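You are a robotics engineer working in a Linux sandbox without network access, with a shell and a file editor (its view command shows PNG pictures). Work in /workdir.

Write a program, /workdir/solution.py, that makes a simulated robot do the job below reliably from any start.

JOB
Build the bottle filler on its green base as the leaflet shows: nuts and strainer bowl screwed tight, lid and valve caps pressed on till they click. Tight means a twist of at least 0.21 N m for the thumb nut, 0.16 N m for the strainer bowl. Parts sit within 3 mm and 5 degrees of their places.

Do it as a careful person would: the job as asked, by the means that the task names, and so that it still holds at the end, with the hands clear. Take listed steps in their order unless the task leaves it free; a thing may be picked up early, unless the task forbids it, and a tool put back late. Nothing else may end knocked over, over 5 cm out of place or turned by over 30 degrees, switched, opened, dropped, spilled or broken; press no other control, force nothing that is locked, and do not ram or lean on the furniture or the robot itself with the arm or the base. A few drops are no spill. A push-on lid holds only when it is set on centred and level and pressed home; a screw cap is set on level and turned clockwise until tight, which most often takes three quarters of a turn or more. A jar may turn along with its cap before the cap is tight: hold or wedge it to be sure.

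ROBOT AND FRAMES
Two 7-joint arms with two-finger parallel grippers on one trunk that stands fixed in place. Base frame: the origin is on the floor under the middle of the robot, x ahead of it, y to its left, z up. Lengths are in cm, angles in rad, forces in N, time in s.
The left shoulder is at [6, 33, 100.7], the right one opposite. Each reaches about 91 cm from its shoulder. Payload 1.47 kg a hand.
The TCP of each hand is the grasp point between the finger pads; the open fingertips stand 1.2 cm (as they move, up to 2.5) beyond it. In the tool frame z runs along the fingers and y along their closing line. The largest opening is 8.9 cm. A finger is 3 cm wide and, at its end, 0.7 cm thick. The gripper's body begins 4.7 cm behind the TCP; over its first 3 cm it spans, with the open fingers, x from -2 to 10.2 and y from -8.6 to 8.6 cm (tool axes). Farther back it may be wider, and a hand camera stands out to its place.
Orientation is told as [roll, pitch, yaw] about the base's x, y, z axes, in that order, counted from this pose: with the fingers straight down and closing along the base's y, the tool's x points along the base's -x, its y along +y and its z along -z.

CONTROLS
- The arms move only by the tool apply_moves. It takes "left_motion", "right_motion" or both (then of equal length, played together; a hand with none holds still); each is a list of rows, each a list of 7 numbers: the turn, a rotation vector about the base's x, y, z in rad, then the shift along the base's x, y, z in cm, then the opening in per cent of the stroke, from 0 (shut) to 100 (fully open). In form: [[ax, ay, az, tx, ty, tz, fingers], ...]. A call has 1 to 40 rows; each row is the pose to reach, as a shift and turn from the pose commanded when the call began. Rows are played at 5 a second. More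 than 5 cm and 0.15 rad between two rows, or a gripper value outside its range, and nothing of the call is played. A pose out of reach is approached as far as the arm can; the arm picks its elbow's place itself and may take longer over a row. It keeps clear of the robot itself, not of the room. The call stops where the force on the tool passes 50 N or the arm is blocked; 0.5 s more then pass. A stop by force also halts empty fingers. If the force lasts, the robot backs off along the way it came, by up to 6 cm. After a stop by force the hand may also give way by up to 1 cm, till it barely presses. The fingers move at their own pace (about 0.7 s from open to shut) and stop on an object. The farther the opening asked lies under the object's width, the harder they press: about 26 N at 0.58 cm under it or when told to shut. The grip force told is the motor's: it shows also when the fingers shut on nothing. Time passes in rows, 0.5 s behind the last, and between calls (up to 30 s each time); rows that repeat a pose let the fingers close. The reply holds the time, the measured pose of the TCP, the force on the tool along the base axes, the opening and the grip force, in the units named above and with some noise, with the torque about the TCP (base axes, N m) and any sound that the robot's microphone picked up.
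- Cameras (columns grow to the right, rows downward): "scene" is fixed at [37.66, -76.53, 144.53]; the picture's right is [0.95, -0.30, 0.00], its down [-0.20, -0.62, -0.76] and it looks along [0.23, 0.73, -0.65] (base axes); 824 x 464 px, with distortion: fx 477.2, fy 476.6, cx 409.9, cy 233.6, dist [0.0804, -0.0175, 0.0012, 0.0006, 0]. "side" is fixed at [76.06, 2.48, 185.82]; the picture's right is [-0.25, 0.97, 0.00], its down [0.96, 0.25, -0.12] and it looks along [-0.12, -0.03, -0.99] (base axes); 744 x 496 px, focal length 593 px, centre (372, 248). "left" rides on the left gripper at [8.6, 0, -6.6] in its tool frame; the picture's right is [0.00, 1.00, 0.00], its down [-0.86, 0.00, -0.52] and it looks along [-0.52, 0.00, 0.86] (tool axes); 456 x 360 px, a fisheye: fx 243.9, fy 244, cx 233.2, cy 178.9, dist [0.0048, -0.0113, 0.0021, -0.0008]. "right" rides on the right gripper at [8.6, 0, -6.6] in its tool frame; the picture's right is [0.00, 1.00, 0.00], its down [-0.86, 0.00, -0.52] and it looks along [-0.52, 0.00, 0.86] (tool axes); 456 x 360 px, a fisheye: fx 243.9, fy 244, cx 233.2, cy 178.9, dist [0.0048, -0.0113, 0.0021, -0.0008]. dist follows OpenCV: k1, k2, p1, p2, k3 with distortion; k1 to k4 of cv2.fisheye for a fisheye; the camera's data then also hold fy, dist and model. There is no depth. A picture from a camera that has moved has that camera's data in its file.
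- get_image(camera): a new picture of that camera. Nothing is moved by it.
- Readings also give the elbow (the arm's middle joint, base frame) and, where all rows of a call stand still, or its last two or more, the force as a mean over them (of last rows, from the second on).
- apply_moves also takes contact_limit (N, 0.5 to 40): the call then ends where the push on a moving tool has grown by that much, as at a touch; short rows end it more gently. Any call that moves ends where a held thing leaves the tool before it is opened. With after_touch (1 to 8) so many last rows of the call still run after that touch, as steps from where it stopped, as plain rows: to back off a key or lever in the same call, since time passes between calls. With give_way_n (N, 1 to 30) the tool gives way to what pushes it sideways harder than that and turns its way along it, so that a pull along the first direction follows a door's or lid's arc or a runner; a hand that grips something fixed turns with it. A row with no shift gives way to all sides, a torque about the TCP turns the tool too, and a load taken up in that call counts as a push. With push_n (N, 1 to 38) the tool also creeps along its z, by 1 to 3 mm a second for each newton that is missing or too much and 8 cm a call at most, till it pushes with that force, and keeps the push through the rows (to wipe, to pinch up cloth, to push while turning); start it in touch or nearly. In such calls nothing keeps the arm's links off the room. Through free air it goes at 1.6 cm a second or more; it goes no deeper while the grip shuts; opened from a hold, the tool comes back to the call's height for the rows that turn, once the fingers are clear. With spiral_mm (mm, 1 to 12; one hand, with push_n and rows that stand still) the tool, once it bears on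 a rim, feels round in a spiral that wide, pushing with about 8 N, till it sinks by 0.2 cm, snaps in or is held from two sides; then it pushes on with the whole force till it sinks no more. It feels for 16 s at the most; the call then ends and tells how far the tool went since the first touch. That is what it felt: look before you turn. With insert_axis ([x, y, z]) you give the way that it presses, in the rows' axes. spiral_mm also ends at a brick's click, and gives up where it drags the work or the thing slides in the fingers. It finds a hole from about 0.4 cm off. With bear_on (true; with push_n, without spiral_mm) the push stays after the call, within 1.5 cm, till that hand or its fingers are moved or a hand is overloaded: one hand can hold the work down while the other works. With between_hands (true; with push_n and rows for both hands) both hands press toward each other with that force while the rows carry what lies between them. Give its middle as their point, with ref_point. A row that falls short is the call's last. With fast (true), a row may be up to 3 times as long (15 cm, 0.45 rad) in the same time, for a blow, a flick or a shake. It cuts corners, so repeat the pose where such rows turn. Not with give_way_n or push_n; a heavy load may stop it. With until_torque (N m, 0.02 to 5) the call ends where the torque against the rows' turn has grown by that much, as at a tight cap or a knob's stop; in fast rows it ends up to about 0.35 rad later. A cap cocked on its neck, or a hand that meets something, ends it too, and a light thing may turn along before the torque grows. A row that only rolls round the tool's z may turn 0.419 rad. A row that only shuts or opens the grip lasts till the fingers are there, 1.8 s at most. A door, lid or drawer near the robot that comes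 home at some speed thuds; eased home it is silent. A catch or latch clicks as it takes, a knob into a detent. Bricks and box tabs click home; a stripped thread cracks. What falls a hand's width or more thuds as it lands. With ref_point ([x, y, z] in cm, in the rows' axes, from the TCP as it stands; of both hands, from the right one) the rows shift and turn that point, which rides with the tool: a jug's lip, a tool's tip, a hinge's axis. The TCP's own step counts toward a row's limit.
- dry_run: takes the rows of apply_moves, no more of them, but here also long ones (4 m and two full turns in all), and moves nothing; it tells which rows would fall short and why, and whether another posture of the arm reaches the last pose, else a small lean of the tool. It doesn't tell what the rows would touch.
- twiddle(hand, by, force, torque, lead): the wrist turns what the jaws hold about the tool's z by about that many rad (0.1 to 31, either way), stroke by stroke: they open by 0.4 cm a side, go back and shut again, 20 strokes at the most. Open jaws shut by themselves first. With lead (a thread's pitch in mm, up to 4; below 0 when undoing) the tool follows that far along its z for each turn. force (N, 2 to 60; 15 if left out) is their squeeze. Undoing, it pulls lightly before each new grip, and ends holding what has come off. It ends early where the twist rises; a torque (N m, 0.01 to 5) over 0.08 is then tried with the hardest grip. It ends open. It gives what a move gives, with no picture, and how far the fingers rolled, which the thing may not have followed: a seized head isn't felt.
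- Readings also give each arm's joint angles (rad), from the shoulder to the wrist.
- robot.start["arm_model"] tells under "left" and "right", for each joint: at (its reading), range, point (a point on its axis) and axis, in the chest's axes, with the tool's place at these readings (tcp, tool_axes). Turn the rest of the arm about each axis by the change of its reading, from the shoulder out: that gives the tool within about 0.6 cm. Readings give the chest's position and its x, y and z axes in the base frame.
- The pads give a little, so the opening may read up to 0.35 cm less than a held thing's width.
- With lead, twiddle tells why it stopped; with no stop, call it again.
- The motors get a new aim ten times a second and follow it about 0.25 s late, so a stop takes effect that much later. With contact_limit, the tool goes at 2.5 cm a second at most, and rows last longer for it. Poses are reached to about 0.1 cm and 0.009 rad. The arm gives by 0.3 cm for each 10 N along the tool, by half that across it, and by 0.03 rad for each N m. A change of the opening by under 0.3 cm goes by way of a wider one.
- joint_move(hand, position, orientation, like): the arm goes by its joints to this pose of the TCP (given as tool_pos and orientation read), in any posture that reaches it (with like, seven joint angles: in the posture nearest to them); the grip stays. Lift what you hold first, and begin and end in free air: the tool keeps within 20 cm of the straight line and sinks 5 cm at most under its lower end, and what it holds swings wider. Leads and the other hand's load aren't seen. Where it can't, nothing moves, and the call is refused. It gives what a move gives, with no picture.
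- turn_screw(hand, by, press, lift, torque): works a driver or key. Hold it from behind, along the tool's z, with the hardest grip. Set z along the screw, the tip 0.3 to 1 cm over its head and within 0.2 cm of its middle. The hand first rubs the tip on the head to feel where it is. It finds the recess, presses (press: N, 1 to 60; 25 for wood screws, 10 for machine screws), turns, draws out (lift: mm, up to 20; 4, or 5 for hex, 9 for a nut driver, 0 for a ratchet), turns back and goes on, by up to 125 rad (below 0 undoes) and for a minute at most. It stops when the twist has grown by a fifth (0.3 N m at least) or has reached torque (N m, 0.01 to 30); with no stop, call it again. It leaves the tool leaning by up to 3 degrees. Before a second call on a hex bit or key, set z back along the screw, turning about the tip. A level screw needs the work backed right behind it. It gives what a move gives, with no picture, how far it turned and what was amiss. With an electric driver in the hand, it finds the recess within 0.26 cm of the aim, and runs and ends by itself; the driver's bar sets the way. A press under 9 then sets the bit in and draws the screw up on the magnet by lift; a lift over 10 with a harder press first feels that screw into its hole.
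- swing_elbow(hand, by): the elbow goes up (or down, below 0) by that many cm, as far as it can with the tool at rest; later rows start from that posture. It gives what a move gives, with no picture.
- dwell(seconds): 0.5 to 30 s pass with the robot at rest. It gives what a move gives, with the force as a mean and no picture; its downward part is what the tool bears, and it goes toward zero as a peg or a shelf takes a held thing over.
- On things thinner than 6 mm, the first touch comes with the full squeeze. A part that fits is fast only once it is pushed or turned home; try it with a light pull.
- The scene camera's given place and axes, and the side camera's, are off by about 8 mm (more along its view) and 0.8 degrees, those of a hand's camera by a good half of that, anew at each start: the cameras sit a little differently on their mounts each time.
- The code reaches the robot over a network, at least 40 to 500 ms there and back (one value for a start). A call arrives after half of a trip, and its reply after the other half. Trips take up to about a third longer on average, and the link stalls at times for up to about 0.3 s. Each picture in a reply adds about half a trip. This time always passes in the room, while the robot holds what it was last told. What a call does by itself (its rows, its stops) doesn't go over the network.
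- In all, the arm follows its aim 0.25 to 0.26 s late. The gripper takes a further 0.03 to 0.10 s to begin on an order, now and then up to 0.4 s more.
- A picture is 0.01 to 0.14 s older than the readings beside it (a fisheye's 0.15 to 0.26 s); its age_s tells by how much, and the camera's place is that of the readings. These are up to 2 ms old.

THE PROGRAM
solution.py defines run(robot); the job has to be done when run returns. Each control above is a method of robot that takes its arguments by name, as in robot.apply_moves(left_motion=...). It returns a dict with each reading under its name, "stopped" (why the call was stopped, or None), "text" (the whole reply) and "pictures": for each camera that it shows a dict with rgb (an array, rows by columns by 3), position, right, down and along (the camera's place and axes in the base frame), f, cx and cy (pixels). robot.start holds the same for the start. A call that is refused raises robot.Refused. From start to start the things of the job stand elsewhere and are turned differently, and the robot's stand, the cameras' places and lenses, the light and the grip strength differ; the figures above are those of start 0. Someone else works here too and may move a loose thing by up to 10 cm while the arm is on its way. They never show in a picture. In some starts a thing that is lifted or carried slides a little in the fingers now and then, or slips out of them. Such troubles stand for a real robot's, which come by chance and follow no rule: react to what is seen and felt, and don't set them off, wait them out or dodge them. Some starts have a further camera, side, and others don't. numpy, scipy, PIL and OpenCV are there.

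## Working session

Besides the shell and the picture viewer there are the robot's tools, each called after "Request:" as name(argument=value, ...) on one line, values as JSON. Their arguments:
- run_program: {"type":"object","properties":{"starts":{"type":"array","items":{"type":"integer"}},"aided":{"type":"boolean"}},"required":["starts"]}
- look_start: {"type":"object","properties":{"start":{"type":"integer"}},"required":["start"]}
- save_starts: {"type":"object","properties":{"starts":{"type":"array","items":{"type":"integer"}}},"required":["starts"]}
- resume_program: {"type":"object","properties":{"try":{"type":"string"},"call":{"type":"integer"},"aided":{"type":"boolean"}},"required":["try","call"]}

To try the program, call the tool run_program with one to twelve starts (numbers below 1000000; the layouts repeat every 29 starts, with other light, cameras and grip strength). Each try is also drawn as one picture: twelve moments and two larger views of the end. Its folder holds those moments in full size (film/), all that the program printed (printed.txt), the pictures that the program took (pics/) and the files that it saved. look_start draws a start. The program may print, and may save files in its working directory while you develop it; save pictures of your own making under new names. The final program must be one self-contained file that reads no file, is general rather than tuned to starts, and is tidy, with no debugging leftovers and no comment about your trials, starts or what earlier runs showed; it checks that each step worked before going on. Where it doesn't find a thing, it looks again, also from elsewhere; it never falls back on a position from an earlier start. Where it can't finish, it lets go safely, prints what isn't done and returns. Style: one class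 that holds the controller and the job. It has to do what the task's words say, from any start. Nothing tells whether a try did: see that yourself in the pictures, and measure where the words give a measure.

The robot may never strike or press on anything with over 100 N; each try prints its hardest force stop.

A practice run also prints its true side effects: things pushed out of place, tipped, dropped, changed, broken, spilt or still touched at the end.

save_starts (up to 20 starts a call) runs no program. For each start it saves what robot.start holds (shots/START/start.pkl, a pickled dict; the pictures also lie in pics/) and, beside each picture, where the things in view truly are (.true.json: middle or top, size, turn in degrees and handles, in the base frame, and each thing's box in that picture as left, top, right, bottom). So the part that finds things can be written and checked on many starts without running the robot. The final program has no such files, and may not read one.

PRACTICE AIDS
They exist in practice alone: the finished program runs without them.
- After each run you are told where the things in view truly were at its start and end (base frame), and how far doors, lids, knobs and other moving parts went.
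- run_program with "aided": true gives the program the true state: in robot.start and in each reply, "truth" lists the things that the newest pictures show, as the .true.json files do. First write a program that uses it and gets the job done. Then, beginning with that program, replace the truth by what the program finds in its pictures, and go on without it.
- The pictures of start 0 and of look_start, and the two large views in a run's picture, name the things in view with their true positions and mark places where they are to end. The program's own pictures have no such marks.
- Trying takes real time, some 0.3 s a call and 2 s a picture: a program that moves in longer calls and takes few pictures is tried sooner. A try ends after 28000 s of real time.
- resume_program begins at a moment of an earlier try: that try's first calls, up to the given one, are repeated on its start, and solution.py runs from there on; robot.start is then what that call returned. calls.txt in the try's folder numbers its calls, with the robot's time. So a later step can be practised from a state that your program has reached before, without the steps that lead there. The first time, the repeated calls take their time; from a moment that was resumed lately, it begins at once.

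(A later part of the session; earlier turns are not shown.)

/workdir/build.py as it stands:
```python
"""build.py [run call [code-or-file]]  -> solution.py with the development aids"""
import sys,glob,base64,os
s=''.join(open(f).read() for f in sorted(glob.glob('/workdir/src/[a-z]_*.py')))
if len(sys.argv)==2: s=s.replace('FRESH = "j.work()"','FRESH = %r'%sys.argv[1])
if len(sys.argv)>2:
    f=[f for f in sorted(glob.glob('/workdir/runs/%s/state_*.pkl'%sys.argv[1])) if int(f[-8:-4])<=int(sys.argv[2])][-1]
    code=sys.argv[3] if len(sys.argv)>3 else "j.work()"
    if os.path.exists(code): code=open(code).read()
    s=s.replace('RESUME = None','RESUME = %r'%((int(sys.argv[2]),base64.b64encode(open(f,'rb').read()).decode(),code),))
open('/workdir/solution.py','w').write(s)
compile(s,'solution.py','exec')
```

```bash
cd /workdir; cat mock.py; echo ------; cat mc.py; echo ------; cat dev.py; echo -----; cat cases.py; echo ----; cat sh.py ed.py pv.py
```

```text
"""kinematic dry run of the planner on the worlds of runs: mock.py RUNGLOB..."""
from dev import *
from multiprocessing import Pool
import dev
class Fake:
    Refused=RuntimeError
    def __init__(s,j): s.j=j; s.pose={h:j.rest_pose(h) for h in HANDS}; s.t=0; s.open={h:8.9 for h in HANDS}
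    def reply(s):
        r={'stopped':None,'text':'rolled: 0.1 rose to the torque','time_s':s.t}
        for h in HANDS:
            y,t,ro=np.radians(tool_angles(s.pose[h])); r[h+'_orientation']=[ro,t,y]; r[h+'_tool_pos']=s.pose[h][:3,3]
            r[h+'_grip_width']=s.open[h]; r[h+'_joint angles']=[0]*7; r[h+'_finger_force']=0; r[h+'_wrist_force']=r[h+'_torque']=[0,0,0]
        return r
    def apply_moves(s,left_motion=None,right_motion=None,**o):
        h='left' if left_motion else 'right'; rows=np.array(left_motion or right_motion)
        d=np.diff(np.vstack([np.zeros(7),rows]),axis=0)
        assert np.linalg.norm(d[:,3:6],axis=1).max()<=5
        ps=[s.pose[h]]+[stepped(s.pose[h],r[:6]) for r in rows]
        assert max(np.linalg.norm(step_to(a,b)[:3]) for a,b in zip(ps,ps[1:]))<=.15
        sp=min(s.j.spare_reach(h,p) for p in ps)
        if sp<0.2: print('  SPARE',sp)
        s.pose[h]=ps[-1]; s.t+=.2*len(rows)+.8
        if o.get('contact_limit')==5 and (len(rows)==1 or np.allclose(rows[-1],rows[-2])): s.pose[h]=shifted(ps[-1],UP*.6); s.j.touch=True
        o=rows[-1,6]*.089
        s.open[h]=o+.9 if s.j.held or abs(o-s.open[h]+.9+SPREAD)<.05 or (abs(o+.9-s.open[h])<.05) else o
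        r=s.reply()
        if s.j.__dict__.pop('touch',0): r['stopped']='touch'
        return r
    def twiddle(s,**k): return s.reply()
class Mock(BottleFiller):
    def look(s,h): return Record(at=s.measured(h))
    def tool(s,v): return v.at
    def take_stock(s,v): pass
    def confirm(s,v,t,needed=0): return t.pose
    def fit(s,v,t,doubt,axes=None,start=None,loyal=0): return Record(pose=t.pose if start is None else start,agree=1,count=1)
    def traced(s,*a): return None
    def press_home(s,p): return True
    def screw_tight(s,*a): return True
    def checkpoint(s,**k):
        b=io.BytesIO(); dev._P(b).dump(k); restore(Record(start=0),b.getvalue())
    def note(s,*a):
        if a[0]=='plan': print('%4.0f'%s.robot.t,a[1],a[2].kind.name,a[2].pose[:2,3].round(0),'take',tool_angles(a[3])[:2].round(0),'put',tool_angles(a[4])[:2].round(0),'cost %.1f'%a[5],end=' ')
        if a[0]=='placed': print('->',a[1].pose[:3,3].round(0),'cpu %.1f'%(time.process_time()-s.t0),s.info); s.t0=time.process_time(); s.info=''
    def route(s,h,a,g,load):
        p=super().route(h,a,g,load)
        if p is None: print('(no route%s)'%(' PLANNED' if load is None or load is s.held else ''),end=' ')
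        elif s.held:
            P=np.array([(q@s.held.grip)[:3,3] for q in p]); s.info='len %.0f maxz %.0f minx %.0f gap %.1f'%(np.linalg.norm(np.diff(P,axis=0),axis=1).sum(),P[:,2].max()-74,P[:,0].min(),min(s.clearance(h,q,load) for q in p[3:-4] or p))
        return p
def world(d):
    j=state(d,51); j.__class__=Mock; j.arm_error={h:np.zeros(3) for h in HANDS}
    j.robot=Fake(j); j.reading=j.robot.reply(); j.aim=dict(j.robot.pose); j.done=1; j.t0=time.process_time(); j.info=''
    return j
def go(d):
    import contextlib
    b=io.StringIO()
    with contextlib.redirect_stdout(b):
        j=world(d); print('START',d[-12:])
        try: j.upto(21)
        except Exception:
            import traceback; print(traceback.format_exc())
    return b.getvalue()
if __name__=='__main__':
    with Pool(2) as p:
        for m in p.imap(go,[d for a in sys.argv[1:] for d in sorted(glob.glob('/workdir/runs/'+a))]): print(m,flush=True)
------
"""Monte Carlo of the re-grasp planner: mc.py first count [kind]"""
from mock import *
from multiprocessing import Pool
import contextlib
STEP={'drip pan':[1],'bottle nest':[2],'bottle':[3,4,5],'thumb nut':[6,6,10,11],'column':[7,8],'manifold':[9],'strainer bowl':[12],'strainer':[13],'lid':[14],'spout':[15,16,17],'valve cap':[18,19,20]}
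class M2(Mock):
    def note(s,*a):
        if a[0]=='plan': s.moves.append('%s %s(%.0f>%.0f) %s>%s'%(a[1][0],a[2].kind.name[-3:],lean_of(a[2].pose),lean_of(s.seat.pose),tool_angles(a[3]).round(0).astype(int),tool_angles(a[4]).round(0).astype(int)))
    def carry_out(s,plan):
        s.seat=plan.seat; s.note('plan',plan.hand,plan.thing,plan.thing.pose@plan.grasp,plan.seat.pose@plan.turn@plan.grasp)
        t=plan.thing; above=way_out(t.pose@plan.grasp)*max(3,s.headroom(t,t.pose,t.pose@plan.grasp)); s.opening[plan.hand]=round(t.kind.width+SPREAD,2)
        if BottleFiller.route(s,plan.hand,s.rest_pose(plan.hand),s.within_reach(plan.hand,shifted(t.pose@plan.grasp,above),.5),None) is None: s.moves.append('NOROUTE'); return False
        t.pose=plan.seat.pose@plan.turn; t.sunk=plan.seat.depth
        if t.kind is LID and lean_of(t.pose)<60: t.pose=frame((*t.pose[:2,3],s.bench)) if not plan.seat.depth else t.pose
        return True
    def route(s,*a): return BottleFiller.route(s,*a)
def one(seed,name=None,show=False):
    rnd=np.random.default_rng(seed)
    name=name or rnd.choice([k for k,v in STEP.items() for _ in v]); sort=KINDS[name]; step=int(rnd.choice(STEP[name]))
    d=rundir(24,int(rnd.choice([30,31,33,34,37])))
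    for f in sorted(glob.glob(d+'/state_*.pkl')):
        j=state(d,int(f[-8:-4]))
        if j.done==step: break
    j.__class__=M2; j.moves=[]; j.held=None; j.robot=Fake(j); j.reading=j.robot.reply(); j.random=rnd
    loose=j.all_of(sort,built=False); t=loose[rnd.integers(len(loose))]
    leans=[l for l in sort.leans if l!=50]
    if sort.solids[0,4]>5: leans=[0]
    lean=rnd.choice(leans+leans[1:2]*2) if sort not in(SPOUT,COLUMN) else leans[1]
    def gap(p): return j.gaps(p,sort.solids,sort.skin,t)[1:].min(initial=9)
    while True:
        u=rnd.random(); c=(1-u)*t.pose[:2,3]+u*np.array([68,0]); c=c+rnd.normal(size=2)*6
        p=frame((*c,j.bench),(0,0,rnd.uniform(0,360) if sort.solids[0,4]<5 else rnd.normal()*15))@resting(sort,lean)
        if rnd.random()<.12: p=shifted(p,UP*1.03)
        g=gap(p)
        if g>0.02 and 52<c[0]<84 and abs(c[1])<52 and (p[2,3]-resting(sort,lean)[2,3]<j.bench+.5 or (g<.06 and abs(c[0]-69.5)<4)): break
    if rnd.random()<.4 and lean:
        v=rnd.normal(size=3)*(1,1,0); v*=.1/np.linalg.norm(v)
        for _ in range(120):
            q=shifted(p,v)
            if gap(q)<0.01 or q[0,3]<53 or abs(q[1,3])>50: break
            p=q
    t.pose,t.sunk=p,0.; head='%d %s step %d %s lean %.0f head %.0f gap %.1f'%(seed,name,step,place(p,sort.middle).round(1),lean,np.degrees(np.arctan2(p[1,2],p[0,2])),gap(p))
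    if show: return j,t,head
    t0=time.process_time(); out='OK'
    for o in loose:
        if o is not t: o.built=step!=6
    try: list(j.steps())[step][1]()
    except Exception as e:
        out='FAIL '+repr(e)
        if not isinstance(e,RuntimeError):
            import traceback; out+=traceback.format_exc()
    return out,head,j.moves,time.process_time()-t0
if __name__=='__main__':
    a,n=int(sys.argv[1]),int(sys.argv[2]); name=sys.argv[3] if len(sys.argv)>3 else None
    with Pool(2) as p: R=p.starmap(one,[(s,name) for s in range(a,a+n)],1)
    for out,head,m,t in R:
        if out!='OK' or len(m)>4 or n<13: print(out,head,'cpu %.0f'%t,len(m),' | '.join(m[:4]))
    print('ok',sum(r[0]=='OK' for r in R),'of',n,'moves',np.bincount([len(r[2]) for r in R]),'cpu',np.percentile([r[3] for r in R],[50,90,100]))
------
import glob,time,sys,json,pickle
import geo
exec(''.join(open(f).read() for f in sorted(glob.glob('/workdir/src/[a-z]_*.py'))))
np.set_printoptions(suppress=True,precision=2,linewidth=200)
def mk(s=0):
    return BottleFiller(Record(start=geo.start(s),Refused=RuntimeError))
MOUNT0=np.array([[0,-.8556,-.5177,8.6],[1,0,0,0],[0,-.5177,.8556,-6.6],[0,0,0,1.]]); MOUNT0[:3,:3]=Rotation.from_matrix(MOUNT0[:3,:3]).as_matrix()
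def F(j,f,opening=8.9):
    """a view from a picture file alone"""
    pic=geo.load(f); return j.make_view('left' if 'left' in f else 'right',pic,j.camera_pose(pic)@inverse(MOUNT0),opening)
def stream(f):
    out={}
    with open(f,'rb') as f:
        while True:
            try: n,t=pickle.load(f); out[n]=t
            except EOFError: return out
def overlay(j,v,things,s=2,crop=None,gain=1.4,label=''):
    im=cv2.resize(np.clip(v.lens['rgb'][:,:,::-1]*float(gain),0,255).astype(np.uint8),None,fx=s,fy=s,interpolation=cv2.INTER_CUBIC)
    for t in things:
        e=j.visible_edges(v,t,t.pose)
        for u in j.project(v,place(t.pose,e[:,:3])): cv2.circle(im,tuple(np.round(((u+.5)*s-.5)*16).astype(int).tolist()),13,(0,255,0) if t.kind.colour in('red','orange') else (255,0,255),-1,cv2.LINE_AA,4)
    if crop:
        u=((j.project(v,place(things[0].pose,things[0].kind.solids[0,:3]))+.5)*s)
        im=cv2.getRectSubPix(im,(crop,crop),(float(u[0]),float(u[1])))
    cv2.putText(im,label,(3,12),0,.45,(0,255,255),1)
    return im
def sheet(ims,out='v/a.png',cols=2):
    ims=list(ims)
    while len(ims)%cols: ims.append(ims[0]*0)
    cv2.imwrite(out,np.vstack([np.hstack(ims[i:i+cols]) for i in range(0,len(ims),cols)]))
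import io
def rundir(run,s=None): return sorted(glob.glob(f'/workdir/runs/{run:03d}_'+('*' if s is None else f'start{s}')))[0]
def state(d,call=None):
    fs=sorted(glob.glob(d+'/state_*.pkl'))
    f=[f for f in fs if call is None or int(f[-8:-4])<=call]
    f=f[-1] if f else fs[0]
    j=restore(Record(start=None,Refused=RuntimeError),open(f,'rb').read())
    for t in j.things:
        t.kind=KINDS[t.kind.name]
    if hasattr(j,'mount_error'): j.mount={h:MOUNT0@j.mount_error[h] for h in HANDS}; j.snapped=False
    return j
def picfile(d,call):
    calls=[int(l.split()[0]) for l in open(d+'/calls.txt') if 'get_image' in l]
    fs=[f for f in sorted(glob.glob(d+'/pics/*.png')) if '/000_' not in f]
    return fs[calls.index(call)-(len(calls)-len(fs))]
def P(j,d,call,opening=8.9):
    import os
    f=picfile(d,call)
    if not os.path.exists(d+'/views.pkl'): return F(j,f,opening)
    p,o,w=stream(d+'/views.pkl')[call]
    return j.make_view('left' if 'left' in f else 'right',geo.load(f),tool_frame(p,*np.degrees(o)[::-1]),w)
-----
from dev import *
# (run,start,call of the drop,kind,views)
OLD=[(24,36,598,CAP),(24,38,None,CAP),(24,32,None,BOTTLE),(24,29,197,NUT),(24,35,316,COLUMN),(23,26,144,BOTTLE),(23,26,169,BOTTLE),(23,26,284,COLUMN),(23,27,385,NUT),(23,27,450,COLUMN),(23,27,294,BOTTLE)]
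def old(r,s,n,sort,k=3):
    d=rundir(r,s)
    if n is None: n=[int(l.split()[0][1:]) for l in open(d+'/log.txt') if l[0]=='#' and ' slipped ' in l][-1]
    j=state(d,n+3); j.held=None
    V=[v for v in sorted(stream(d+'/views.pkl')) if v>n][:k]
    T=stream(d+'/truth.pkl'); tr=[t for v in V for t in T[v] if NAMES.get(t['name'],t['name'])==sort.name]
    for t in j.things:
        t.trace=None
        if t.kind is sort and not t.missed:
            c=place(t.pose,(0,0,sort.height/2))
            if min(np.linalg.norm(c-x['centre']) for x in tr)>0.5 and not t.built: j.miss(t)
    tr={tuple(x['centre']):(x['yaw']+90,x['tilt']) for x in tr if all(np.linalg.norm(place(t.pose,(0,0,sort.height/2))-x['centre'])>0.5 for t in j.all_of(sort) if not t.missed)}
    return j,[P(j,d,v) for v in V],tr
def desc(sort,p):
    z=p[:3,2]; return '%s head %.0f lean %.0f'%(place(p,(0,0,sort.height/2)).round(1),np.degrees(np.arctan2(z[1],z[0])),lean_of(p))
if __name__=='__main__':
  for c in OLD:
    j,views,tr=old(*c); t0=time.time(); pass
    print(c[:3],c[3].name,tr,'%.1fs'%(time.time()-t0))

    t0=time.time(); j.find_fallen(views,c[3]); print('  %d fits %.1fs'%(len(j.results),time.time()-t0))
    for r in j.results[:3]: print('     s%.2f a%.2f w%.2f n%d %d'%(r.score,r.agree,r.worth,r.count,r.at_rest),desc(c[3],r.pose))
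----
import sys,re
# compact view of a log: sh.py dir [regex] [from] [to]
d=sys.argv[1]; pat=sys.argv[2] if len(sys.argv)>2 else '.'; a=int(sys.argv[3]) if len(sys.argv)>3 else 0; b=int(sys.argv[4]) if len(sys.argv)>4 else 10**9
import glob
for f in sorted(glob.glob('/workdir/runs/'+d+'/log.txt')):
  print('==',f.split('/')[-2])
  n=0
  for l in open(f):
    m=re.match(r'#(\d+)',l); n=int(m.group(1)) if m else n
    if not(a<=n<=b) or not re.search(pat,l): continue
    l=l.rstrip().replace('the force on the tool changed by as much as was asked; the commanded pose now lies on the row\'s line, as far along as the tool got','TOUCH').replace('np.float64','')
    l=re.sub(r' rpy \[ *-?0\. +-?0\. +(\S+) *\]',r' y\1',l); l=re.sub(r' +',' ',l).replace('[ ','[').replace(' ]',']').replace(' rpy ',' ').replace(' agree ',' a')
    l=re.sub(r'(\.\d\d)\d+',r'\1',l)
    print(l[:300])
def sub(p,a,b,n=1):
    p='/workdir/src/'+p; s=open(p).read(); assert s.count(a)>=1,(p,a); assert n is None or s.count(a)==n,(p,a,s.count(a)); open(p,'w').write(s.replace(a,b))
def between(p,a,b,new):
    p='/workdir/src/'+p; s=open(p).read(); i=s.index(a); k=s.index(b,i) if b else len(s); open(p,'w').write(s[:i]+new+s[k:])
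"""pv.py RUNDIR call call ... : pictures of these calls (nearest earlier get_image) with the model drawn in"""
from dev import *
d=glob.glob('/workdir/runs/'+sys.argv[1])[0]
V=sorted(stream(d+'/views.pkl'))
ims=[]
for a in sys.argv[2:]:
    n=max(v for v in V if v<=int(a.rstrip('m'))); j=state(d,n+12); v=P(j,d,n)
    ims.append(overlay(j,v,[t for t in j.things if not t.missed and t.kind.width] if a.endswith('m') else [],s=1.4,gain=1.2,label=str(n)))
sheet(ims,cols=min(3,len(ims)))
```

```bash
cd /workdir; export OMP_NUM_THREADS=1 OPENBLAS_NUM_THREADS=1; sed -i "s/r={'stopped':None,'text':'rolled: 0.1 rose to the torque','time_s':s.t}/r={'stopped':None,'text':'rolled: 0.1 rose to the torque','time_s':s.t,'left_elbow':[0,33,130]}/" mock.py; time python3 mock.py 024_start30 024_start31 | cut -c1-200; python3 build.py
```

```text
START /024_start30
   0 left drip pan [58. 27.] take [84. 15.] put [90. 15.] cost 10.1 -> [69. -2. 75.] cpu 1.5 len 48 maxz 8 minx 58 gap 3.3
  30 left bottle nest [68. 28.] take [89. 15.] put [90. 15.] cost 10.0 -> [69. -2. 75.] cpu 1.5 len 38 maxz 8 minx 68 gap 3.3
  58 left bottle [78. 24.] take [160.  15.] put [140.  15.] cost 8.3 -> [69. -8. 76.] cpu 6.2 len 36 maxz 8 minx 69 gap 3.3
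  88 left bottle [76. 40.] take [160.  10.] put [120.  10.] cost 7.6 -> [69. -2. 76.] cpu 3.9 len 56 maxz 8 minx 65 gap 3.3
 123 left bottle [75. 32.] take [150.   5.] put [120.   5.] cost 7.2 -> [69.  3. 76.] cpu 2.1 len 32 maxz 8 minx 69 gap 3.3
 153 left thumb nut [80. 11.] take [180.  20.] put [180.  20.] cost 12.0 -> [66. 25. 74.] cpu 3.5 len 25 maxz 4 minx 66 gap 3.1
 180 right thumb nut [79. -0.] take [240.  30.] put [200.  30.] cost 17.0 -> [ 66. -50.  74.] cpu 6.1 len 84 maxz 22 minx 66 gap 8.7
 215 right column [ 73. -28.] take [270.  35.] put [180.  35.] cost 10.5 -> [69. 15. 75.] cpu 3.3 len 53 maxz 8 minx 63 gap 1.1
 252 right column [ 73. -22.] take [180.   5.] put [180.   5.] cost 5.1 -> [ 69. -12.  75.] cpu 0.4 len 11 maxz 8 minx 69 gap 0.8
 283 left manifold [56.  2.] take [95. 20.] put [90. 20.] cost 9.5 -> [69.  1. 88.] cpu 1.2 len 25 maxz 20 minx 57 gap 1.5
 320 left thumb nut [66. 25.] take [180.   0.] put [180.   0.] cost 10.6 -> [69. 15. 91.] cpu 2.0 len 31 maxz 20 minx 60 gap 1.8
 350 right thumb nut [ 66. -50.] take [180.   0.] put [180.   0.] cost 10.7 -> [ 69. -12.  91.] cpu 2.0 len 44 maxz 23 minx 66 gap 3.1
 381 right strainer bowl [ 57. -21.] take [160.   0.] put [150.   0.] cost 6.6 -> [ 56. -12.  74.] cpu 4.2 len 9 maxz 4 minx 56 gap 0.8
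 405 left strainer bowl [ 56. -12.] take [130.   0.] put [130.   0.] cost 10.8 -> [69.  9. 91.] cpu 1.6 len 37 maxz 20 minx 56 gap 1.7
 439 right strainer [ 57. -30.] take [180.  25.] put [200.  25.] cost 10.2 -> [69.  9. 93.] cpu 4.0 len 59 maxz 26 minx 57 gap 3.1
 473 right lid [ 56. -45.] take [190.  25.] put [210.  25.] cost 10.3 -> [69.  9. 96.] cpu 5.0 len 73 maxz 26 minx 56 gap 3.1
 505 right spout [ 73. -33.] take [260.  25.] put [260.  25.] cost 12.5 -> [69.  3. 85.] cpu 10.8 len 48 maxz 24 minx 68 gap 3.9
 541 right spout [ 73. -37.] take [250.  15.] put [240.  15.] cost 9.5 -> [69. -2. 85.] cpu 6.4 len 48 maxz 24 minx 68 gap 18.5
 577 right spout [ 73. -42.] take [210.  10.] put [250.  10.] cost 9.4 -> [69. -8. 85.] cpu 3.7 len 47 maxz 24 minx 67 gap 18.5
 613 right valve cap [ 66. -25.] take [190.  20.] put [260.  20.] cost 12.2 -> [69.  3. 92.] cpu 12.0 len 43 maxz 23 minx 66 gap 3.2
 643 right valve cap [ 65. -32.] take [210.  10.] put [240.  10.] cost 9.4 -> [69. -2. 92.] cpu 7.7 len 45 maxz 23 minx 65 gap 3.3
 672 right valve cap [ 61. -37.] take [240.  10.] put [260.  10.] cost 9.1 -> [69. -8. 92.] cpu 4.8 len 45 maxz 23 minx 61 gap 3.6

START /024_start31
   0 left drip pan [57. 32.] take [93. 15.] put [90. 15.] cost 10.6 -> [69. -2. 75.] cpu 1.5 len 52 maxz 7 minx 57 gap 3.3
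  30 left bottle nest [65. 32.] take [83. 15.] put [90. 15.] cost 9.5 -> [69. -2. 75.] cpu 0.8 len 38 maxz 7 minx 65 gap 3.3
  59 left bottle [73. 43.] take [170.  15.] put [140.  15.] cost 8.3 -> [69. -8. 76.] cpu 7.3 len 59 maxz 7 minx 67 gap 3.3
  93 left bottle [75. 23.] take [120.  10.] put [120.  10.] cost 7.6 -> [69. -2. 76.] cpu 7.4 len 29 maxz 7 minx 69 gap 3.3
 124 left bottle [78. 30.] take [160.  10.] put [110.  10.] cost 7.5 -> [69.  3. 76.] cpu 1.7 len 31 maxz 7 minx 69 gap 3.3
 154 left thumb nut [82. 15.] take [170.  20.] put [170.  20.] cost 12.4 -> [66. 25. 74.] cpu 3.1 len 21 maxz 4 minx 66 gap 3.5
 180 right thumb nut [83. -2.] take [210.  35.] put [210.  35.] cost 16.1 -> [ 66. -50.  74.] cpu 5.5 len 85 maxz 22 minx 66 gap 8.7
 216 right column [ 73. -28.] take [269.  35.] put [180.  35.] cost 10.5 -> [69. 15. 75.] cpu 3.7 len 56 maxz 11 minx 63 gap 1.6
 252 right column [ 73. -22.] take [179.   5.] put [180.   5.] cost 5.1 -> [ 69. -12.  75.] cpu 0.5 len 11 maxz 8 minx 69 gap 0.8
 283 left manifold [55.  4.] take [87. 20.] put [90. 20.] cost 9.5 -> [69.  1. 88.] cpu 1.1 len 26 maxz 19 minx 56 gap 1.5
 320 left thumb nut [66. 25.] take [180.   0.] put [180.   0.] cost 10.6 -> [69. 15. 91.] cpu 1.8 len 31 maxz 19 minx 60 gap 1.8
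 351 right thumb nut [ 66. -50.] take [180.   0.] put [180.   0.] cost 10.7 -> [ 69. -12.  91.] cpu 1.9 len 48 maxz 19 minx 66 gap 1.8
 382 right strainer bowl [ 57. -19.] take [170.   0.] put [150.   0.] cost 6.6 -> [ 56. -12.  74.] cpu 5.3 len 7 maxz 4 minx 56 gap 0.8
 406 left strainer bowl [ 56. -12.] take [230.   0.] put [230.   0.] cost 10.8 -> [69.  9. 91.] cpu 1.4 len 37 maxz 19 minx 56 gap 1.7
 440 right strainer [ 59. -31.] take [180.  25.] put [210.  25.] cost 10.2 -> [69.  9. 92.] cpu 4.4 len 59 maxz 25 minx 59 gap 3.1
 474 right lid [ 56. -41.] take [190.  25.] put [210.  25.] cost 10.3 -> [69.  9. 96.] cpu 4.3 len 69 maxz 25 minx 56 gap 3.1
 506 right spout [ 73. -33.] take [259.  25.] put [260.  25.] cost 12.5 -> [69.  3. 85.] cpu 9.7 len 48 maxz 23 minx 68 gap 3.9
 542 right spout [ 73. -37.] take [249.  15.] put [240.  15.] cost 9.5 -> [69. -2. 85.] cpu 6.2 len 48 maxz 23 minx 68 gap 18.5
 578 right spout [ 73. -42.] take [209.  10.] put [250.  10.] cost 9.3 -> [69. -8. 85.] cpu 4.3 len 47 maxz 23 minx 68 gap 18.5
 613 right valve cap [ 65. -41.] take [190.  20.] put [260.  20.] cost 12.2 -> [69.  3. 92.] cpu 13.5 len 59 maxz 22 minx 65 gap 3.4
 644 right valve cap [ 67. -29.] take [190.  10.] put [240.  10.] cost 9.4 -> [69. -2. 92.] cpu 9.8 len 49 maxz 22 minx 61 gap 3.4
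 674 right valve cap [ 64. -20.] take [180.  10.] put [260.  10.] cost 9.2 -> [69. -8. 92.] cpu 6.0 len 39 maxz 22 minx 58 gap 3.4

real	1m43.468s
user	3m16.023s
sys	0m0.196s
```

```bash
cd /workdir; export OMP_NUM_THREADS=1 OPENBLAS_NUM_THREADS=1; nohup nice -n 15 python3 mc.py 100 120 > /tmp/mc1.txt 2>&1 &
```

```text
(no output)
```

Request:
run_program(starts=[39,40,41,42,43,44,45,46], aided=true)

```text
start 39: the program ran to its end; ended at 1573 s after 674 calls; force stops 0; side effects: none; picture: runs/027_start39/film.png
truly, at the start (base frame, cm): drip pan middle [54.9, 32.7, 74.9], turned -84.0 degrees; bottle nest middle [66.0, 33.9, 75.4], turned -101.0 degrees; sample bottle middle [73.0, 42.7, 78.1], turned -95.0 degrees; sample bottle middle [73.3, 34.4, 78.1], turned -98.0 degrees; sample bottle middle [73.4, 24.2, 78.1], turned -96.0 degrees; filler column middle [73.0, -22.5, 83.1], turned -90.0 degrees; filler column middle [73.0, -27.7, 83.1], turned -90.0 degrees; manifold middle [58.9, -2.8, 75.9], turned -77.0 degrees; filling spout middle [73.0, -32.7, 79.3], turned -90.0 degrees; filling spout middle [73.0, -37.5, 79.3], turned -90.0 degrees; filling spout middle [73.0, -42.3, 79.3], turned -90.0 degrees; strainer middle [58.9, -32.5, 75.9], turned -85.0 degrees; thumb nut middle [83.0, 13.0, 74.8], turned -94.0 degrees; thumb nut middle [80.7, -1.1, 74.8], turned -103.0 degrees; valve cap middle [65.7, -21.8, 75.0], turned -111.0 degrees; valve cap middle [66.7, -31.1, 75.0], turned -101.0 degrees
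truly, at the end (base frame, cm): drip pan middle [69.5, -2.4, 75.9], turned -90.0 degrees; bottle nest middle [69.5, -2.5, 76.8], turned 90.0 degrees; sample bottle middle [69.5, -8.1, 79.9], turned -122.0 degrees; sample bottle middle [69.6, -2.5, 79.9], turned -138.0 degrees; sample bottle middle [69.5, 3.0, 79.9], turned -125.0 degrees; filler column middle [69.5, -12.5, 83.5], turned -92.0 degrees; filler column middle [69.5, 14.5, 83.5], turned 178.0 degrees; manifold middle [69.6, 1.1, 89.9], turned -90.0 degrees; filling spout middle [69.5, 3.1, 88.9], turned -90.0 degrees; filling spout middle [69.5, -2.5, 88.9], turned -101.0 degrees; filling spout middle [69.5, -7.9, 88.9], turned -90.0 degrees; strainer middle [69.6, 8.9, 94.4], turned -55.0 degrees; thumb nut middle [69.5, 14.5, 91.4], turned -138.0 degrees; thumb nut middle [69.5, -12.5, 91.4], turned -171.0 degrees; valve cap middle [69.5, 3.1, 93.0], turned -41.0 degrees; valve cap middle [69.5, -7.9, 93.0], turned -37.0 degrees
Done: the bottle filler is built.
cpu 255.278195035 sim 1573.3 calls 674

start 40: the program ran to its end; ended at 1807 s after 777 calls; force stops 0; side effects: none; picture: runs/027_start40/film.png
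truly, at the start (base frame, cm): drip pan middle [56.9, 32.1, 74.9], turned -84.0 degrees; bottle nest middle [66.3, 29.1, 75.4], turned -101.0 degrees; sample bottle middle [78.9, 40.1, 78.1], turned -123.0 degrees; sample bottle middle [76.0, 34.1, 78.1], turned -98.0 degrees; sample bottle middle [76.0, 28.6, 78.1], turned -127.0 degrees; filler column middle [73.0, -22.5, 83.1], turned -90.0 degrees; filler column middle [73.0, -27.7, 83.1], turned -90.0 degrees; manifold middle [57.3, 3.4, 75.9], turned -90.0 degrees; filling spout middle [73.0, -32.7, 79.3], turned -90.0 degrees; filling spout middle [73.0, -37.5, 79.3], turned -90.0 degrees; filling spout middle [73.0, -42.3, 79.3], turned -90.0 degrees; strainer middle [58.2, -31.2, 75.9], turned -107.0 degrees; thumb nut middle [78.4, 12.1, 74.8], turned -85.0 degrees; thumb nut middle [83.0, 1.5, 74.8], turned -88.0 degrees; valve cap middle [64.3, -19.1, 75.0], turned -94.0 degrees; valve cap middle [67.0, -27.5, 75.0], turned -67.0 degrees
truly, at the end (base frame, cm): drip pan middle [69.5, -2.5, 75.9], turned -90.0 degrees; bottle nest middle [69.5, -2.5, 76.8], turned 90.0 degrees; sample bottle middle [69.5, -8.0, 79.9], turned 167.0 degrees; sample bottle middle [69.6, 3.1, 79.9], turned -138.0 degrees; sample bottle middle [69.5, -2.4, 79.9], turned -174.0 degrees; filler column middle [69.5, -12.5, 83.5], turned -92.0 degrees; filler column middle [69.5, 14.5, 83.5], turned 178.0 degrees; manifold middle [69.6, 1.1, 89.9], turned -90.0 degrees; filling spout middle [69.5, 3.0, 88.9], turned -91.0 degrees; filling spout middle [69.6, -2.5, 88.9], turned -100.0 degrees; filling spout middle [69.6, -8.0, 88.9], turned -52.0 degrees; strainer middle [69.5, 8.8, 94.4], turned -74.0 degrees; thumb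 nut middle [69.5, 14.5, 91.4], turned -111.0 degrees; thumb nut middle [69.5, -12.5, 91.4], turned -114.0 degrees; valve cap middle [69.6, -8.0, 93.0], turned -114.0 degrees; valve cap middle [69.6, -2.5, 93.0], turned -18.0 degrees
The bottle slipped out of the fingers.
Done: the bottle filler is built.
cpu 317.897650265 sim 1807.3 calls 777

start 41: the program ran to its end; ended at 1879 s after 735 calls; force stops 0; side effects: none; picture: runs/027_start41/film.png
truly, at the start (base frame, cm): drip pan middle [55.9, 35.9, 74.9], turned -81.0 degrees; bottle nest middle [66.3, 35.2, 75.4], turned -94.0 degrees; sample bottle middle [79.5, 33.6, 78.1], turned -120.0 degrees; sample bottle middle [66.8, 24.2, 78.1], turned -102.0 degrees; sample bottle middle [76.6, 24.0, 78.1], turned -108.0 degrees; filler column middle [73.0, -22.5, 83.1], turned -90.0 degrees; filler column middle [73.0, -27.7, 83.1], turned -90.0 degrees; manifold middle [57.2, 4.9, 75.9], turned -95.0 degrees; filling spout middle [73.0, -32.7, 79.3], turned -90.0 degrees; filling spout middle [73.0, -37.5, 79.3], turned -90.0 degrees; filling spout middle [73.0, -42.3, 79.3], turned -90.0 degrees; strainer middle [57.7, -26.7, 75.9], turned -55.0 degrees; thumb nut middle [87.3, 7.3, 74.8], turned -116.0 degrees; thumb nut middle [78.8, 4.6, 74.8], turned -80.0 degrees; valve cap middle [66.1, -23.2, 75.0], turned -91.0 degrees; valve cap middle [65.7, -31.2, 75.0], turned -102.0 degrees
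truly, at the end (base frame, cm): drip pan middle [69.6, -2.5, 75.9], turned -90.0 degrees; bottle nest middle [69.5, -2.5, 76.8], turned -90.0 degrees; sample bottle middle [69.6, 3.0, 79.9], turned 179.0 degrees; sample bottle middle [69.5, -8.0, 79.9], turned -132.0 degrees; sample bottle middle [69.5, -2.4, 79.9], turned -149.0 degrees; filler column middle [69.5, -12.5, 83.5], turned -92.0 degrees; filler column middle [69.5, 14.5, 83.5], turned 178.0 degrees; manifold middle [69.6, 1.0, 89.9], turned -90.0 degrees; filling spout middle [69.5, 3.0, 88.9], turned -90.0 degrees; filling spout middle [69.6, -2.5, 88.9], turned -107.0 degrees; filling spout middle [69.5, -8.0, 88.9], turned -50.0 degrees; strainer middle [69.6, 8.9, 94.4], turned -44.0 degrees; thumb nut middle [69.5, -12.5, 91.4], turned -158.0 degrees; thumb nut middle [69.5, 14.5, 91.4], turned -78.0 degrees; valve cap middle [69.5, -8.0, 93.0], turned -32.0 degrees; valve cap middle [69.6, -2.5, 93.0], turned -47.0 degrees
The drip pan slipped out of the fingers.
The column slipped out of the fingers.
Done: the bottle filler is built.
cpu 258.178406321 sim 1878.9 calls 735

start 42: the program ran to its end; ended at 1578 s after 646 calls; force stops 0; side effects: none; picture: runs/027_start42/film.png
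truly, at the start (base frame, cm): drip pan middle [55.5, 30.4, 74.9], turned -90.0 degrees; bottle nest middle [65.4, 31.8, 75.4], turned -99.0 degrees; sample bottle middle [78.5, 41.4, 78.1], turned -79.0 degrees; sample bottle middle [81.1, 24.1, 78.1], turned -113.0 degrees; sample bottle middle [73.7, 26.4, 78.1], turned -102.0 degrees; filler column middle [73.0, -22.5, 83.1], turned -90.0 degrees; filler column middle [73.0, -27.7, 83.1], turned -90.0 degrees; manifold middle [58.2, 0.7, 75.9], turned -93.0 degrees; filling spout middle [73.0, -32.7, 79.3], turned -90.0 degrees; filling spout middle [73.0, -37.5, 79.3], turned -90.0 degrees; filling spout middle [73.0, -42.3, 79.3], turned -90.0 degrees; strainer middle [58.8, -33.2, 75.9], turned -99.0 degrees; thumb nut middle [78.6, 10.9, 74.8], turned -64.0 degrees; thumb nut middle [83.1, -2.7, 74.8], turned -58.0 degrees; valve cap middle [65.7, -25.7, 75.0], turned -73.0 degrees; valve cap middle [65.0, -32.0, 75.0], turned -103.0 degrees
truly, at the end (base frame, cm): drip pan middle [69.5, -2.5, 75.9], turned -91.0 degrees; bottle nest middle [69.5, -2.6, 76.8], turned -90.0 degrees; sample bottle middle [69.6, -8.1, 79.9], turned -110.0 degrees; sample bottle middle [69.5, 3.0, 79.9], turned -164.0 degrees; sample bottle middle [69.6, -2.6, 79.9], turned -143.0 degrees; filler column middle [69.5, -12.5, 83.5], turned -92.0 degrees; filler column middle [69.5, 14.5, 83.5], turned 178.0 degrees; manifold middle [69.5, 1.0, 89.9], turned -90.0 degrees; filling spout middle [69.6, 3.0, 88.9], turned -92.0 degrees; filling spout middle [69.5, -2.5, 88.9], turned -106.0 degrees; filling spout middle [69.5, -8.0, 88.9], turned -40.0 degrees; strainer middle [69.5, 8.7, 94.4], turned -71.0 degrees; thumb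 nut middle [69.5, 14.5, 91.4], turned -87.0 degrees; thumb nut middle [69.5, -12.5, 91.4], turned -91.0 degrees; valve cap middle [69.5, -2.5, 93.0], turned -43.0 degrees; valve cap middle [69.5, -8.0, 93.0], turned -62.0 degrees
Done: the bottle filler is built.
cpu 226.330624713 sim 1578.2 calls 646

start 43: the program ran to its end; ended at 266 s after 136 calls; force stops 0; side effects: none; picture: runs/027_start43/film.png
truly, at the start (base frame, cm): drip pan middle [56.1, 35.2, 74.9], turned -87.0 degrees; bottle nest middle [65.6, 35.0, 75.4], turned -89.0 degrees; sample bottle middle [74.9, 38.5, 78.1], turned -101.0 degrees; sample bottle middle [66.2, 23.7, 78.1], turned -103.0 degrees; sample bottle middle [77.5, 25.3, 78.1], turned -95.0 degrees; filler column middle [73.0, -22.5, 83.1], turned -90.0 degrees; filler column middle [73.0, -27.7, 83.1], turned -90.0 degrees; manifold middle [58.1, 4.0, 75.9], turned -97.0 degrees; filling spout middle [73.0, -32.7, 79.3], turned -90.0 degrees; filling spout middle [73.0, -37.5, 79.3], turned -90.0 degrees; filling spout middle [73.0, -42.3, 79.3], turned -90.0 degrees; strainer middle [53.9, -31.3, 75.9], turned -87.0 degrees; thumb nut middle [82.8, -1.5, 74.8], turned -107.0 degrees; thumb nut middle [80.4, 9.4, 74.8], turned -88.0 degrees; valve cap middle [57.4, -16.0, 75.0], turned -89.0 degrees; valve cap middle [62.3, -27.2, 75.0], turned -84.0 degrees
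truly, at the end (base frame, cm): drip pan middle [69.5, -2.5, 75.9], turned -90.0 degrees; bottle nest middle [64.0, 40.2, 75.4], turned -73.0 degrees; sample bottle middle [74.9, 38.5, 78.1], turned -101.0 degrees; sample bottle middle [66.2, 23.7, 78.1], turned -103.0 degrees; sample bottle middle [77.5, 25.3, 78.1], turned -95.0 degrees; filler column middle [73.0, -22.5, 83.1], turned -90.0 degrees; filler column middle [73.0, -27.7, 83.1], turned -90.0 degrees; manifold middle [58.1, 4.0, 75.9], turned -97.0 degrees; filling spout middle [73.0, -32.7, 79.3], turned -90.0 degrees; filling spout middle [73.0, -37.5, 79.3], turned -90.0 degrees; filling spout middle [73.0, -42.3, 79.3], turned -90.0 degrees; strainer middle [53.9, -31.3, 75.9], turned -87.0 degrees; thumb nut middle [82.8, -1.5, 74.8], turned -107.0 degrees; thumb nut middle [80.4, 9.4, 74.8], turned -88.0 degrees; valve cap middle [57.4, -16.0, 75.0], turned -89.0 degrees; valve cap middle [62.3, -27.2, 75.0], turned -84.0 degrees
The bottle nest slipped out of the fingers.
Not done (the left hand can't get clear): bottle nest, bottle, bottle, bottle, fetching the nuts, column, column, manifold, thumb nut, thumb nut, strainer bowl, strainer, lid, spout, spout, spout, valve cap, valve cap, valve cap, last look
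cpu 69.544930026 sim 265.5 calls 136

start 44: the program ran to its end; ended at 1590 s after 654 calls; force stops 0; side effects: none; picture: runs/027_start44/film.png
truly, at the start (base frame, cm): drip pan middle [57.2, 23.8, 74.9], turned -74.0 degrees; bottle nest middle [67.1, 31.7, 75.4], turned -88.0 degrees; sample bottle middle [78.6, 41.1, 78.1], turned -83.0 degrees; sample bottle middle [78.6, 27.7, 78.1], turned -126.0 degrees; sample bottle middle [76.3, 22.4, 78.1], turned -84.0 degrees; filler column middle [73.0, -22.5, 83.1], turned -90.0 degrees; filler column middle [73.0, -27.7, 83.1], turned -90.0 degrees; manifold middle [56.9, -1.9, 75.9], turned -82.0 degrees; filling spout middle [73.0, -32.7, 79.3], turned -90.0 degrees; filling spout middle [73.0, -37.5, 79.3], turned -90.0 degrees; filling spout middle [73.0, -42.3, 79.3], turned -90.0 degrees; strainer middle [56.8, -32.5, 75.9], turned -75.0 degrees; thumb nut middle [79.0, 16.3, 74.8], turned -74.0 degrees; thumb nut middle [80.1, -3.0, 74.8], turned -91.0 degrees; valve cap middle [64.2, -23.4, 75.0], turned -117.0 degrees; valve cap middle [62.9, -28.7, 75.0], turned -83.0 degrees
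truly, at the end (base frame, cm): drip pan middle [69.5, -2.4, 75.9], turned -90.0 degrees; bottle nest middle [69.5, -2.5, 76.8], turned -90.0 degrees; sample bottle middle [69.5, -8.1, 79.9], turned -113.0 degrees; sample bottle middle [69.6, 3.0, 79.9], turned -165.0 degrees; sample bottle middle [69.5, -2.6, 79.9], turned -174.0 degrees; filler column middle [69.5, -12.5, 83.5], turned -92.0 degrees; filler column middle [69.5, 14.5, 83.5], turned 178.0 degrees; manifold middle [69.6, 1.1, 89.9], turned -90.0 degrees; filling spout middle [69.5, 3.1, 88.9], turned -90.0 degrees; filling spout middle [69.5, -2.5, 88.9], turned -102.0 degrees; filling spout middle [69.5, -7.9, 88.9], turned -51.0 degrees; strainer middle [69.6, 8.9, 94.4], turned -46.0 degrees; thumb nut middle [69.5, 14.5, 91.4], turned -105.0 degrees; thumb nut middle [69.5, -12.5, 91.4], turned -113.0 degrees; valve cap middle [69.5, -2.5, 93.0], turned -87.0 degrees; valve cap middle [69.5, 3.1, 93.0], turned -73.0 degrees
Done: the bottle filler is built.
cpu 240.171606147 sim 1590.1 calls 654

start 45: the program ran to its end; ended at 1364 s after 638 calls; force stops 0; side effects: none; picture: runs/027_start45/film.png
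truly, at the start (base frame, cm): drip pan middle [56.0, 33.6, 74.9], turned -89.0 degrees; bottle nest middle [65.1, 33.5, 75.4], turned -86.0 degrees; sample bottle middle [78.1, 39.9, 78.1], turned -74.0 degrees; sample bottle middle [81.0, 22.0, 78.1], turned -59.0 degrees; sample bottle middle [72.1, 24.5, 78.1], turned -118.0 degrees; filler column middle [73.0, -22.5, 83.1], turned -90.0 degrees; filler column middle [73.0, -27.7, 83.1], turned -90.0 degrees; manifold middle [56.6, 3.7, 75.9], turned -98.0 degrees; filling spout middle [73.0, -32.7, 79.3], turned -90.0 degrees; filling spout middle [73.0, -37.5, 79.3], turned -90.0 degrees; filling spout middle [73.0, -42.3, 79.3], turned -90.0 degrees; strainer middle [55.7, -28.1, 75.9], turned -90.0 degrees; thumb nut middle [86.5, 8.7, 74.8], turned -71.0 degrees; thumb nut middle [82.2, -0.9, 74.8], turned -61.0 degrees; valve cap middle [67.6, -22.3, 75.0], turned -82.0 degrees; valve cap middle [61.9, -31.9, 75.0], turned -71.0 degrees
truly, at the end (base frame, cm): drip pan middle [69.5, -2.5, 75.9], turned -90.0 degrees; bottle nest middle [69.5, -2.4, 76.8], turned -90.0 degrees; sample bottle middle [69.5, -7.9, 79.9], turned -104.0 degrees; sample bottle middle [69.5, 3.1, 79.9], turned -110.0 degrees; sample bottle middle [69.5, -2.5, 79.9], turned -159.0 degrees; filler column middle [69.5, -12.5, 83.5], turned -90.0 degrees; filler column middle [69.5, 14.5, 83.5], turned 179.0 degrees; manifold middle [69.6, 0.9, 89.9], turned -90.0 degrees; filling spout middle [73.0, -32.7, 79.3], turned -90.0 degrees; filling spout middle [73.0, -37.5, 79.3], turned -90.0 degrees; filling spout middle [73.0, -42.3, 79.3], turned -90.0 degrees; strainer middle [55.7, -28.1, 75.9], turned -90.0 degrees; thumb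 nut middle [69.5, 14.5, 91.4], turned -90.0 degrees; thumb nut middle [65.5, -37.5, 74.8], turned -45.0 degrees; valve cap middle [67.6, -22.3, 75.0], turned -82.0 degrees; valve cap middle [61.9, -31.9, 75.0], turned -71.0 degrees
Not done (can't fit the thumb nut): thumb nut, strainer bowl, strainer, lid, spout, spout, spout, valve cap, valve cap, valve cap, last look
cpu 287.734643823 sim 1364.3 calls 638

start 46: the program ran to its end; ended at 1602 s after 672 calls; force stops 0; side effects: none; picture: runs/027_start46/film.png
truly, at the start (base frame, cm): drip pan middle [54.8, 31.3, 74.9], turned -89.0 degrees; bottle nest middle [65.4, 34.6, 75.4], turned -92.0 degrees; sample bottle middle [74.0, 36.8, 78.1], turned -111.0 degrees; sample bottle middle [81.5, 21.3, 78.1], turned -69.0 degrees; sample bottle middle [74.2, 23.8, 78.1], turned -69.0 degrees; filler column middle [73.0, -22.5, 83.1], turned -90.0 degrees; filler column middle [73.0, -27.7, 83.1], turned -90.0 degrees; manifold middle [55.4, 5.8, 75.9], turned -85.0 degrees; filling spout middle [73.0, -32.7, 79.3], turned -90.0 degrees; filling spout middle [73.0, -37.5, 79.3], turned -90.0 degrees; filling spout middle [73.0, -42.3, 79.3], turned -90.0 degrees; strainer middle [54.3, -31.8, 75.9], turned -99.0 degrees; thumb nut middle [81.1, 14.3, 74.8], turned -73.0 degrees; thumb nut middle [80.5, -0.4, 74.8], turned -90.0 degrees; valve cap middle [65.4, -22.4, 75.0], turned -83.0 degrees; valve cap middle [60.8, -32.8, 75.0], turned -110.0 degrees
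truly, at the end (base frame, cm): drip pan middle [69.6, -2.5, 75.9], turned -90.0 degrees; bottle nest middle [69.6, -2.5, 76.8], turned 90.0 degrees; sample bottle middle [69.6, -8.0, 79.9], turned -141.0 degrees; sample bottle middle [69.6, 3.0, 79.9], turned -129.0 degrees; sample bottle middle [69.6, -2.5, 79.9], turned -109.0 degrees; filler column middle [69.5, -12.5, 83.5], turned -92.0 degrees; filler column middle [69.5, 14.5, 83.5], turned 178.0 degrees; manifold middle [69.6, 1.0, 89.9], turned -90.0 degrees; filling spout middle [69.5, 3.0, 88.9], turned -89.0 degrees; filling spout middle [69.5, -2.5, 88.9], turned -100.0 degrees; filling spout middle [69.6, -8.0, 88.9], turned -90.0 degrees; strainer middle [69.5, 8.8, 94.4], turned -45.0 degrees; thumb nut middle [69.5, 14.5, 91.4], turned -105.0 degrees; thumb nut middle [69.5, -12.5, 91.4], turned -146.0 degrees; valve cap middle [69.5, 3.0, 93.0], turned -13.0 degrees; valve cap middle [69.5, -2.5, 93.0], turned -80.0 degrees
Done: the bottle filler is built.
cpu 256.538746926 sim 1602.1 calls 672
```

```bash
cd /workdir; python3 sh.py '027_start43' . 85 140; cat /tmp/mc1.txt | cut -c1-260
```

```text
== 027_start43
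#87 170s placed drip pan [69.5 -2.48 74.99] y-0. {T[-0. -0.02 0.01] y0 t0} [[69.5 -2.48 74.99] y0.3 a0.99 n 170] [[69.51 -2.48 75.03] [-0.3 -0.2 0.3] a0.99 n 170] [69.49 -2.47 74.99] y-0.
#87 170s plan left bottle nest [65.62 34.98 73.99] y0.8 {T[-0.02 0.02 0.01] y1 t0} [65.62 35.19 78.29] ytr [90.8 15. 0.] [69.5 -2.27 79.69] ytr [90.3 15. 0.] 9.79
#91 178s confirm bottle nest [65.62 34.98 73.99] y0.8 {T[-0.02 0.02 0.01] y1 t0} [[65.56 34.92 73.99] y0.8 a0.83 n 195] 1.00
#91 178s pick left bottle nest [65.56 34.92 73.99] y0.8 {T[0.04 0.08 0.01] y1 t0}
#96 185s gripped 4.82 21.90 bottle nest [65.56 34.92 73.99] y0.8 {T[0.04 0.08 0.01] y1 t0} [[65.58 34.94 74.] [0.1 0.1 0.8] a0.81 n 175]
#98 187s held bottle nest [65.6 34.89 75.49] y0.8 {T[-0. 0.01 0.01] y1 t0} 4.82 [0. -0.04 0. -0. 0. 0.01] 0.99
#100 > stopped in row 8 (left hand): the held thing left the tool; the commanded pose is now the measured one
The bottle nest slipped out of the fingers.
#100 191s slipped bottle nest [66.01 37.98 87.55] [-0.2 0. 0.6]
#127 231s CASE bottle nest [65.56 34.92 73.99] y0.8 {T[-1.56 5.28 0.01] y17 t0} 4
#127 231s confirm bottle nest [69.5 -2.48 75.39] y0.3 [[68.96 -2.64 75.39] y1.5 a0.23 n 26] 0.00
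#127 231s anyhow bottle nest 7 [[64.07 40.22 73.99] y16.8 a0.82 n 892]
#127 231s found bottle nest [64.07 40.22 73.99] y16.8 {T[-0.07 -0.02 0.01] y17 t0}
#127 231s plan left bottle nest [64.07 40.22 73.99] y16.8 {T[-0.07 -0.02 0.01] y17 t0} [64.01 40.42 78.29] ytr [106.8 15. 0.] [69.5 -2.27 79.69] ytr [90.3 15. 0.] 10.27
#131 256s Trace ~~~~~~~^^^^^^
 File "solution.py", line 1466, in carry_out
 if not (self.pick(plan) and self.put(plan)):
 ~~~~~~~~~^^^^^^
 File "solution.py", line 1292, in pick
 self.take_over(hand, sort.width + SPREAD)
 ~~~~~~~~~~~~~~^^^^^^^^^^^^^^^^^^^^^^^^^^^
 File "solution.py", line 1027, in take_over
 self.park(hand)
 ~~~~~~~~~^^^^^^
 File "solution.py", line 1019, in park
 raise RuntimeError(f"the {hand} hand can't get clear")
RuntimeError: the left hand can't get clear
Not done (the left hand can't get clear): bottle nest, bottle, bottle, bottle, fetching the nuts, column, column, manifold, thumb nut, thumb nut, strainer bowl, strainer, lid, spout, spout, spout, valve cap, valve cap, valve cap, last look
cpu 69.54 sim 265.5 calls 136
FAIL RuntimeError("can't get hold of the thumb nut") 101 thumb nut step 11 [ 69.6 -29.6  75.6] lean 90 head -128 gap 0.1 cpu 19 2 r cap(0>0) [200   5   0]>[190   5   0] | r cap(0>0) [160   5   0]>[140   5   0]
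FAIL RuntimeError("can't get hold of the column") 111 column step 7 [ 87.2 -26.8  75.3] lean 90 head 69 gap 9.0 cpu 1 0 
FAIL RuntimeError("can't get hold of the column") 125 column step 8 [ 80.5 -17.8  75.3] lean 90 head -56 gap 0.7 cpu 1 0 
FAIL RuntimeError("can't get hold of the column") 127 column step 7 [ 83.1 -16.2  75.3] lean 90 head -74 gap 9.0 cpu 1 0 
FAIL RuntimeError("can't get hold of the column") 133 column step 8 [ 81.  -10.4  75.3] lean 90 head -93 gap 9.0 cpu 1 0 
FAIL RuntimeError("can't get hold of the column") 139 column step 7 [ 80.4 -14.7  75.3] lean 90 head 100 gap 9.0 cpu 2 0 
FAIL RuntimeError("can't get hold of the thumb nut") 144 thumb nut step 11 [76.  -5.  74.8] lean 0 head 0 gap 0.5 cpu 3 0 
FAIL RuntimeError("can't get hold of the column") 150 column step 7 [85.7 -2.3 75.3] lean 90 head -96 gap 0.0 cpu 1 0 
FAIL RuntimeError("can't get hold of the spout") 151 spout step 16 [ 76.8 -41.3  75.1] lean 82 head 99 gap 0.1 cpu 1 0 
FAIL RuntimeError("can't get hold of the spout") 167 spout step 15 [ 75.5 -17.   75.1] lean 82 head 92 gap 0.0 cpu 2 0 
FAIL RuntimeError("can't get hold of the spout") 171 spout step 15 [ 78.6 -22.4  75.1] lean 82 head -107 gap 1.5 cpu 1 0 
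FAIL RuntimeError("can't get hold of the spout") 173 spout step 15 [76.  -5.7 75.1] lean 82 head -103 gap 0.2 cpu 2 0 
FAIL RuntimeError("can't get hold of the thumb nut") 185 thumb nut step 6 [ 81.  -20.5  75.5] lean 90 head 53 gap 9.0 cpu 8 1 l nut(0>0) [170  25   0]>[170  25   0]
FAIL RuntimeError("can't get hold of the thumb nut") 190 thumb nut step 10 [ 76.3 -20.2  75.5] lean 90 head -33 gap 0.1 cpu 2 0 
FAIL RuntimeError("can't get hold of the spout") 192 spout step 16 [ 82.4 -11.8  75.1] lean 82 head 113 gap 9.0 cpu 2 0 
FAIL RuntimeError("can't get hold of the bottle") 207 bottle step 3 [78.8 24.5 75.5] lean 90 head -24 gap 0.0 cpu 3 0 
FAIL RuntimeError("can't get hold of the spout") 217 spout step 17 [ 80.  -32.4  75.1] lean 82 head -138 gap 1.4 cpu 1 0 
ok 103 of 120 moves [15 33 45 26  1] cpu [ 4.65 14.33 27.69]
```

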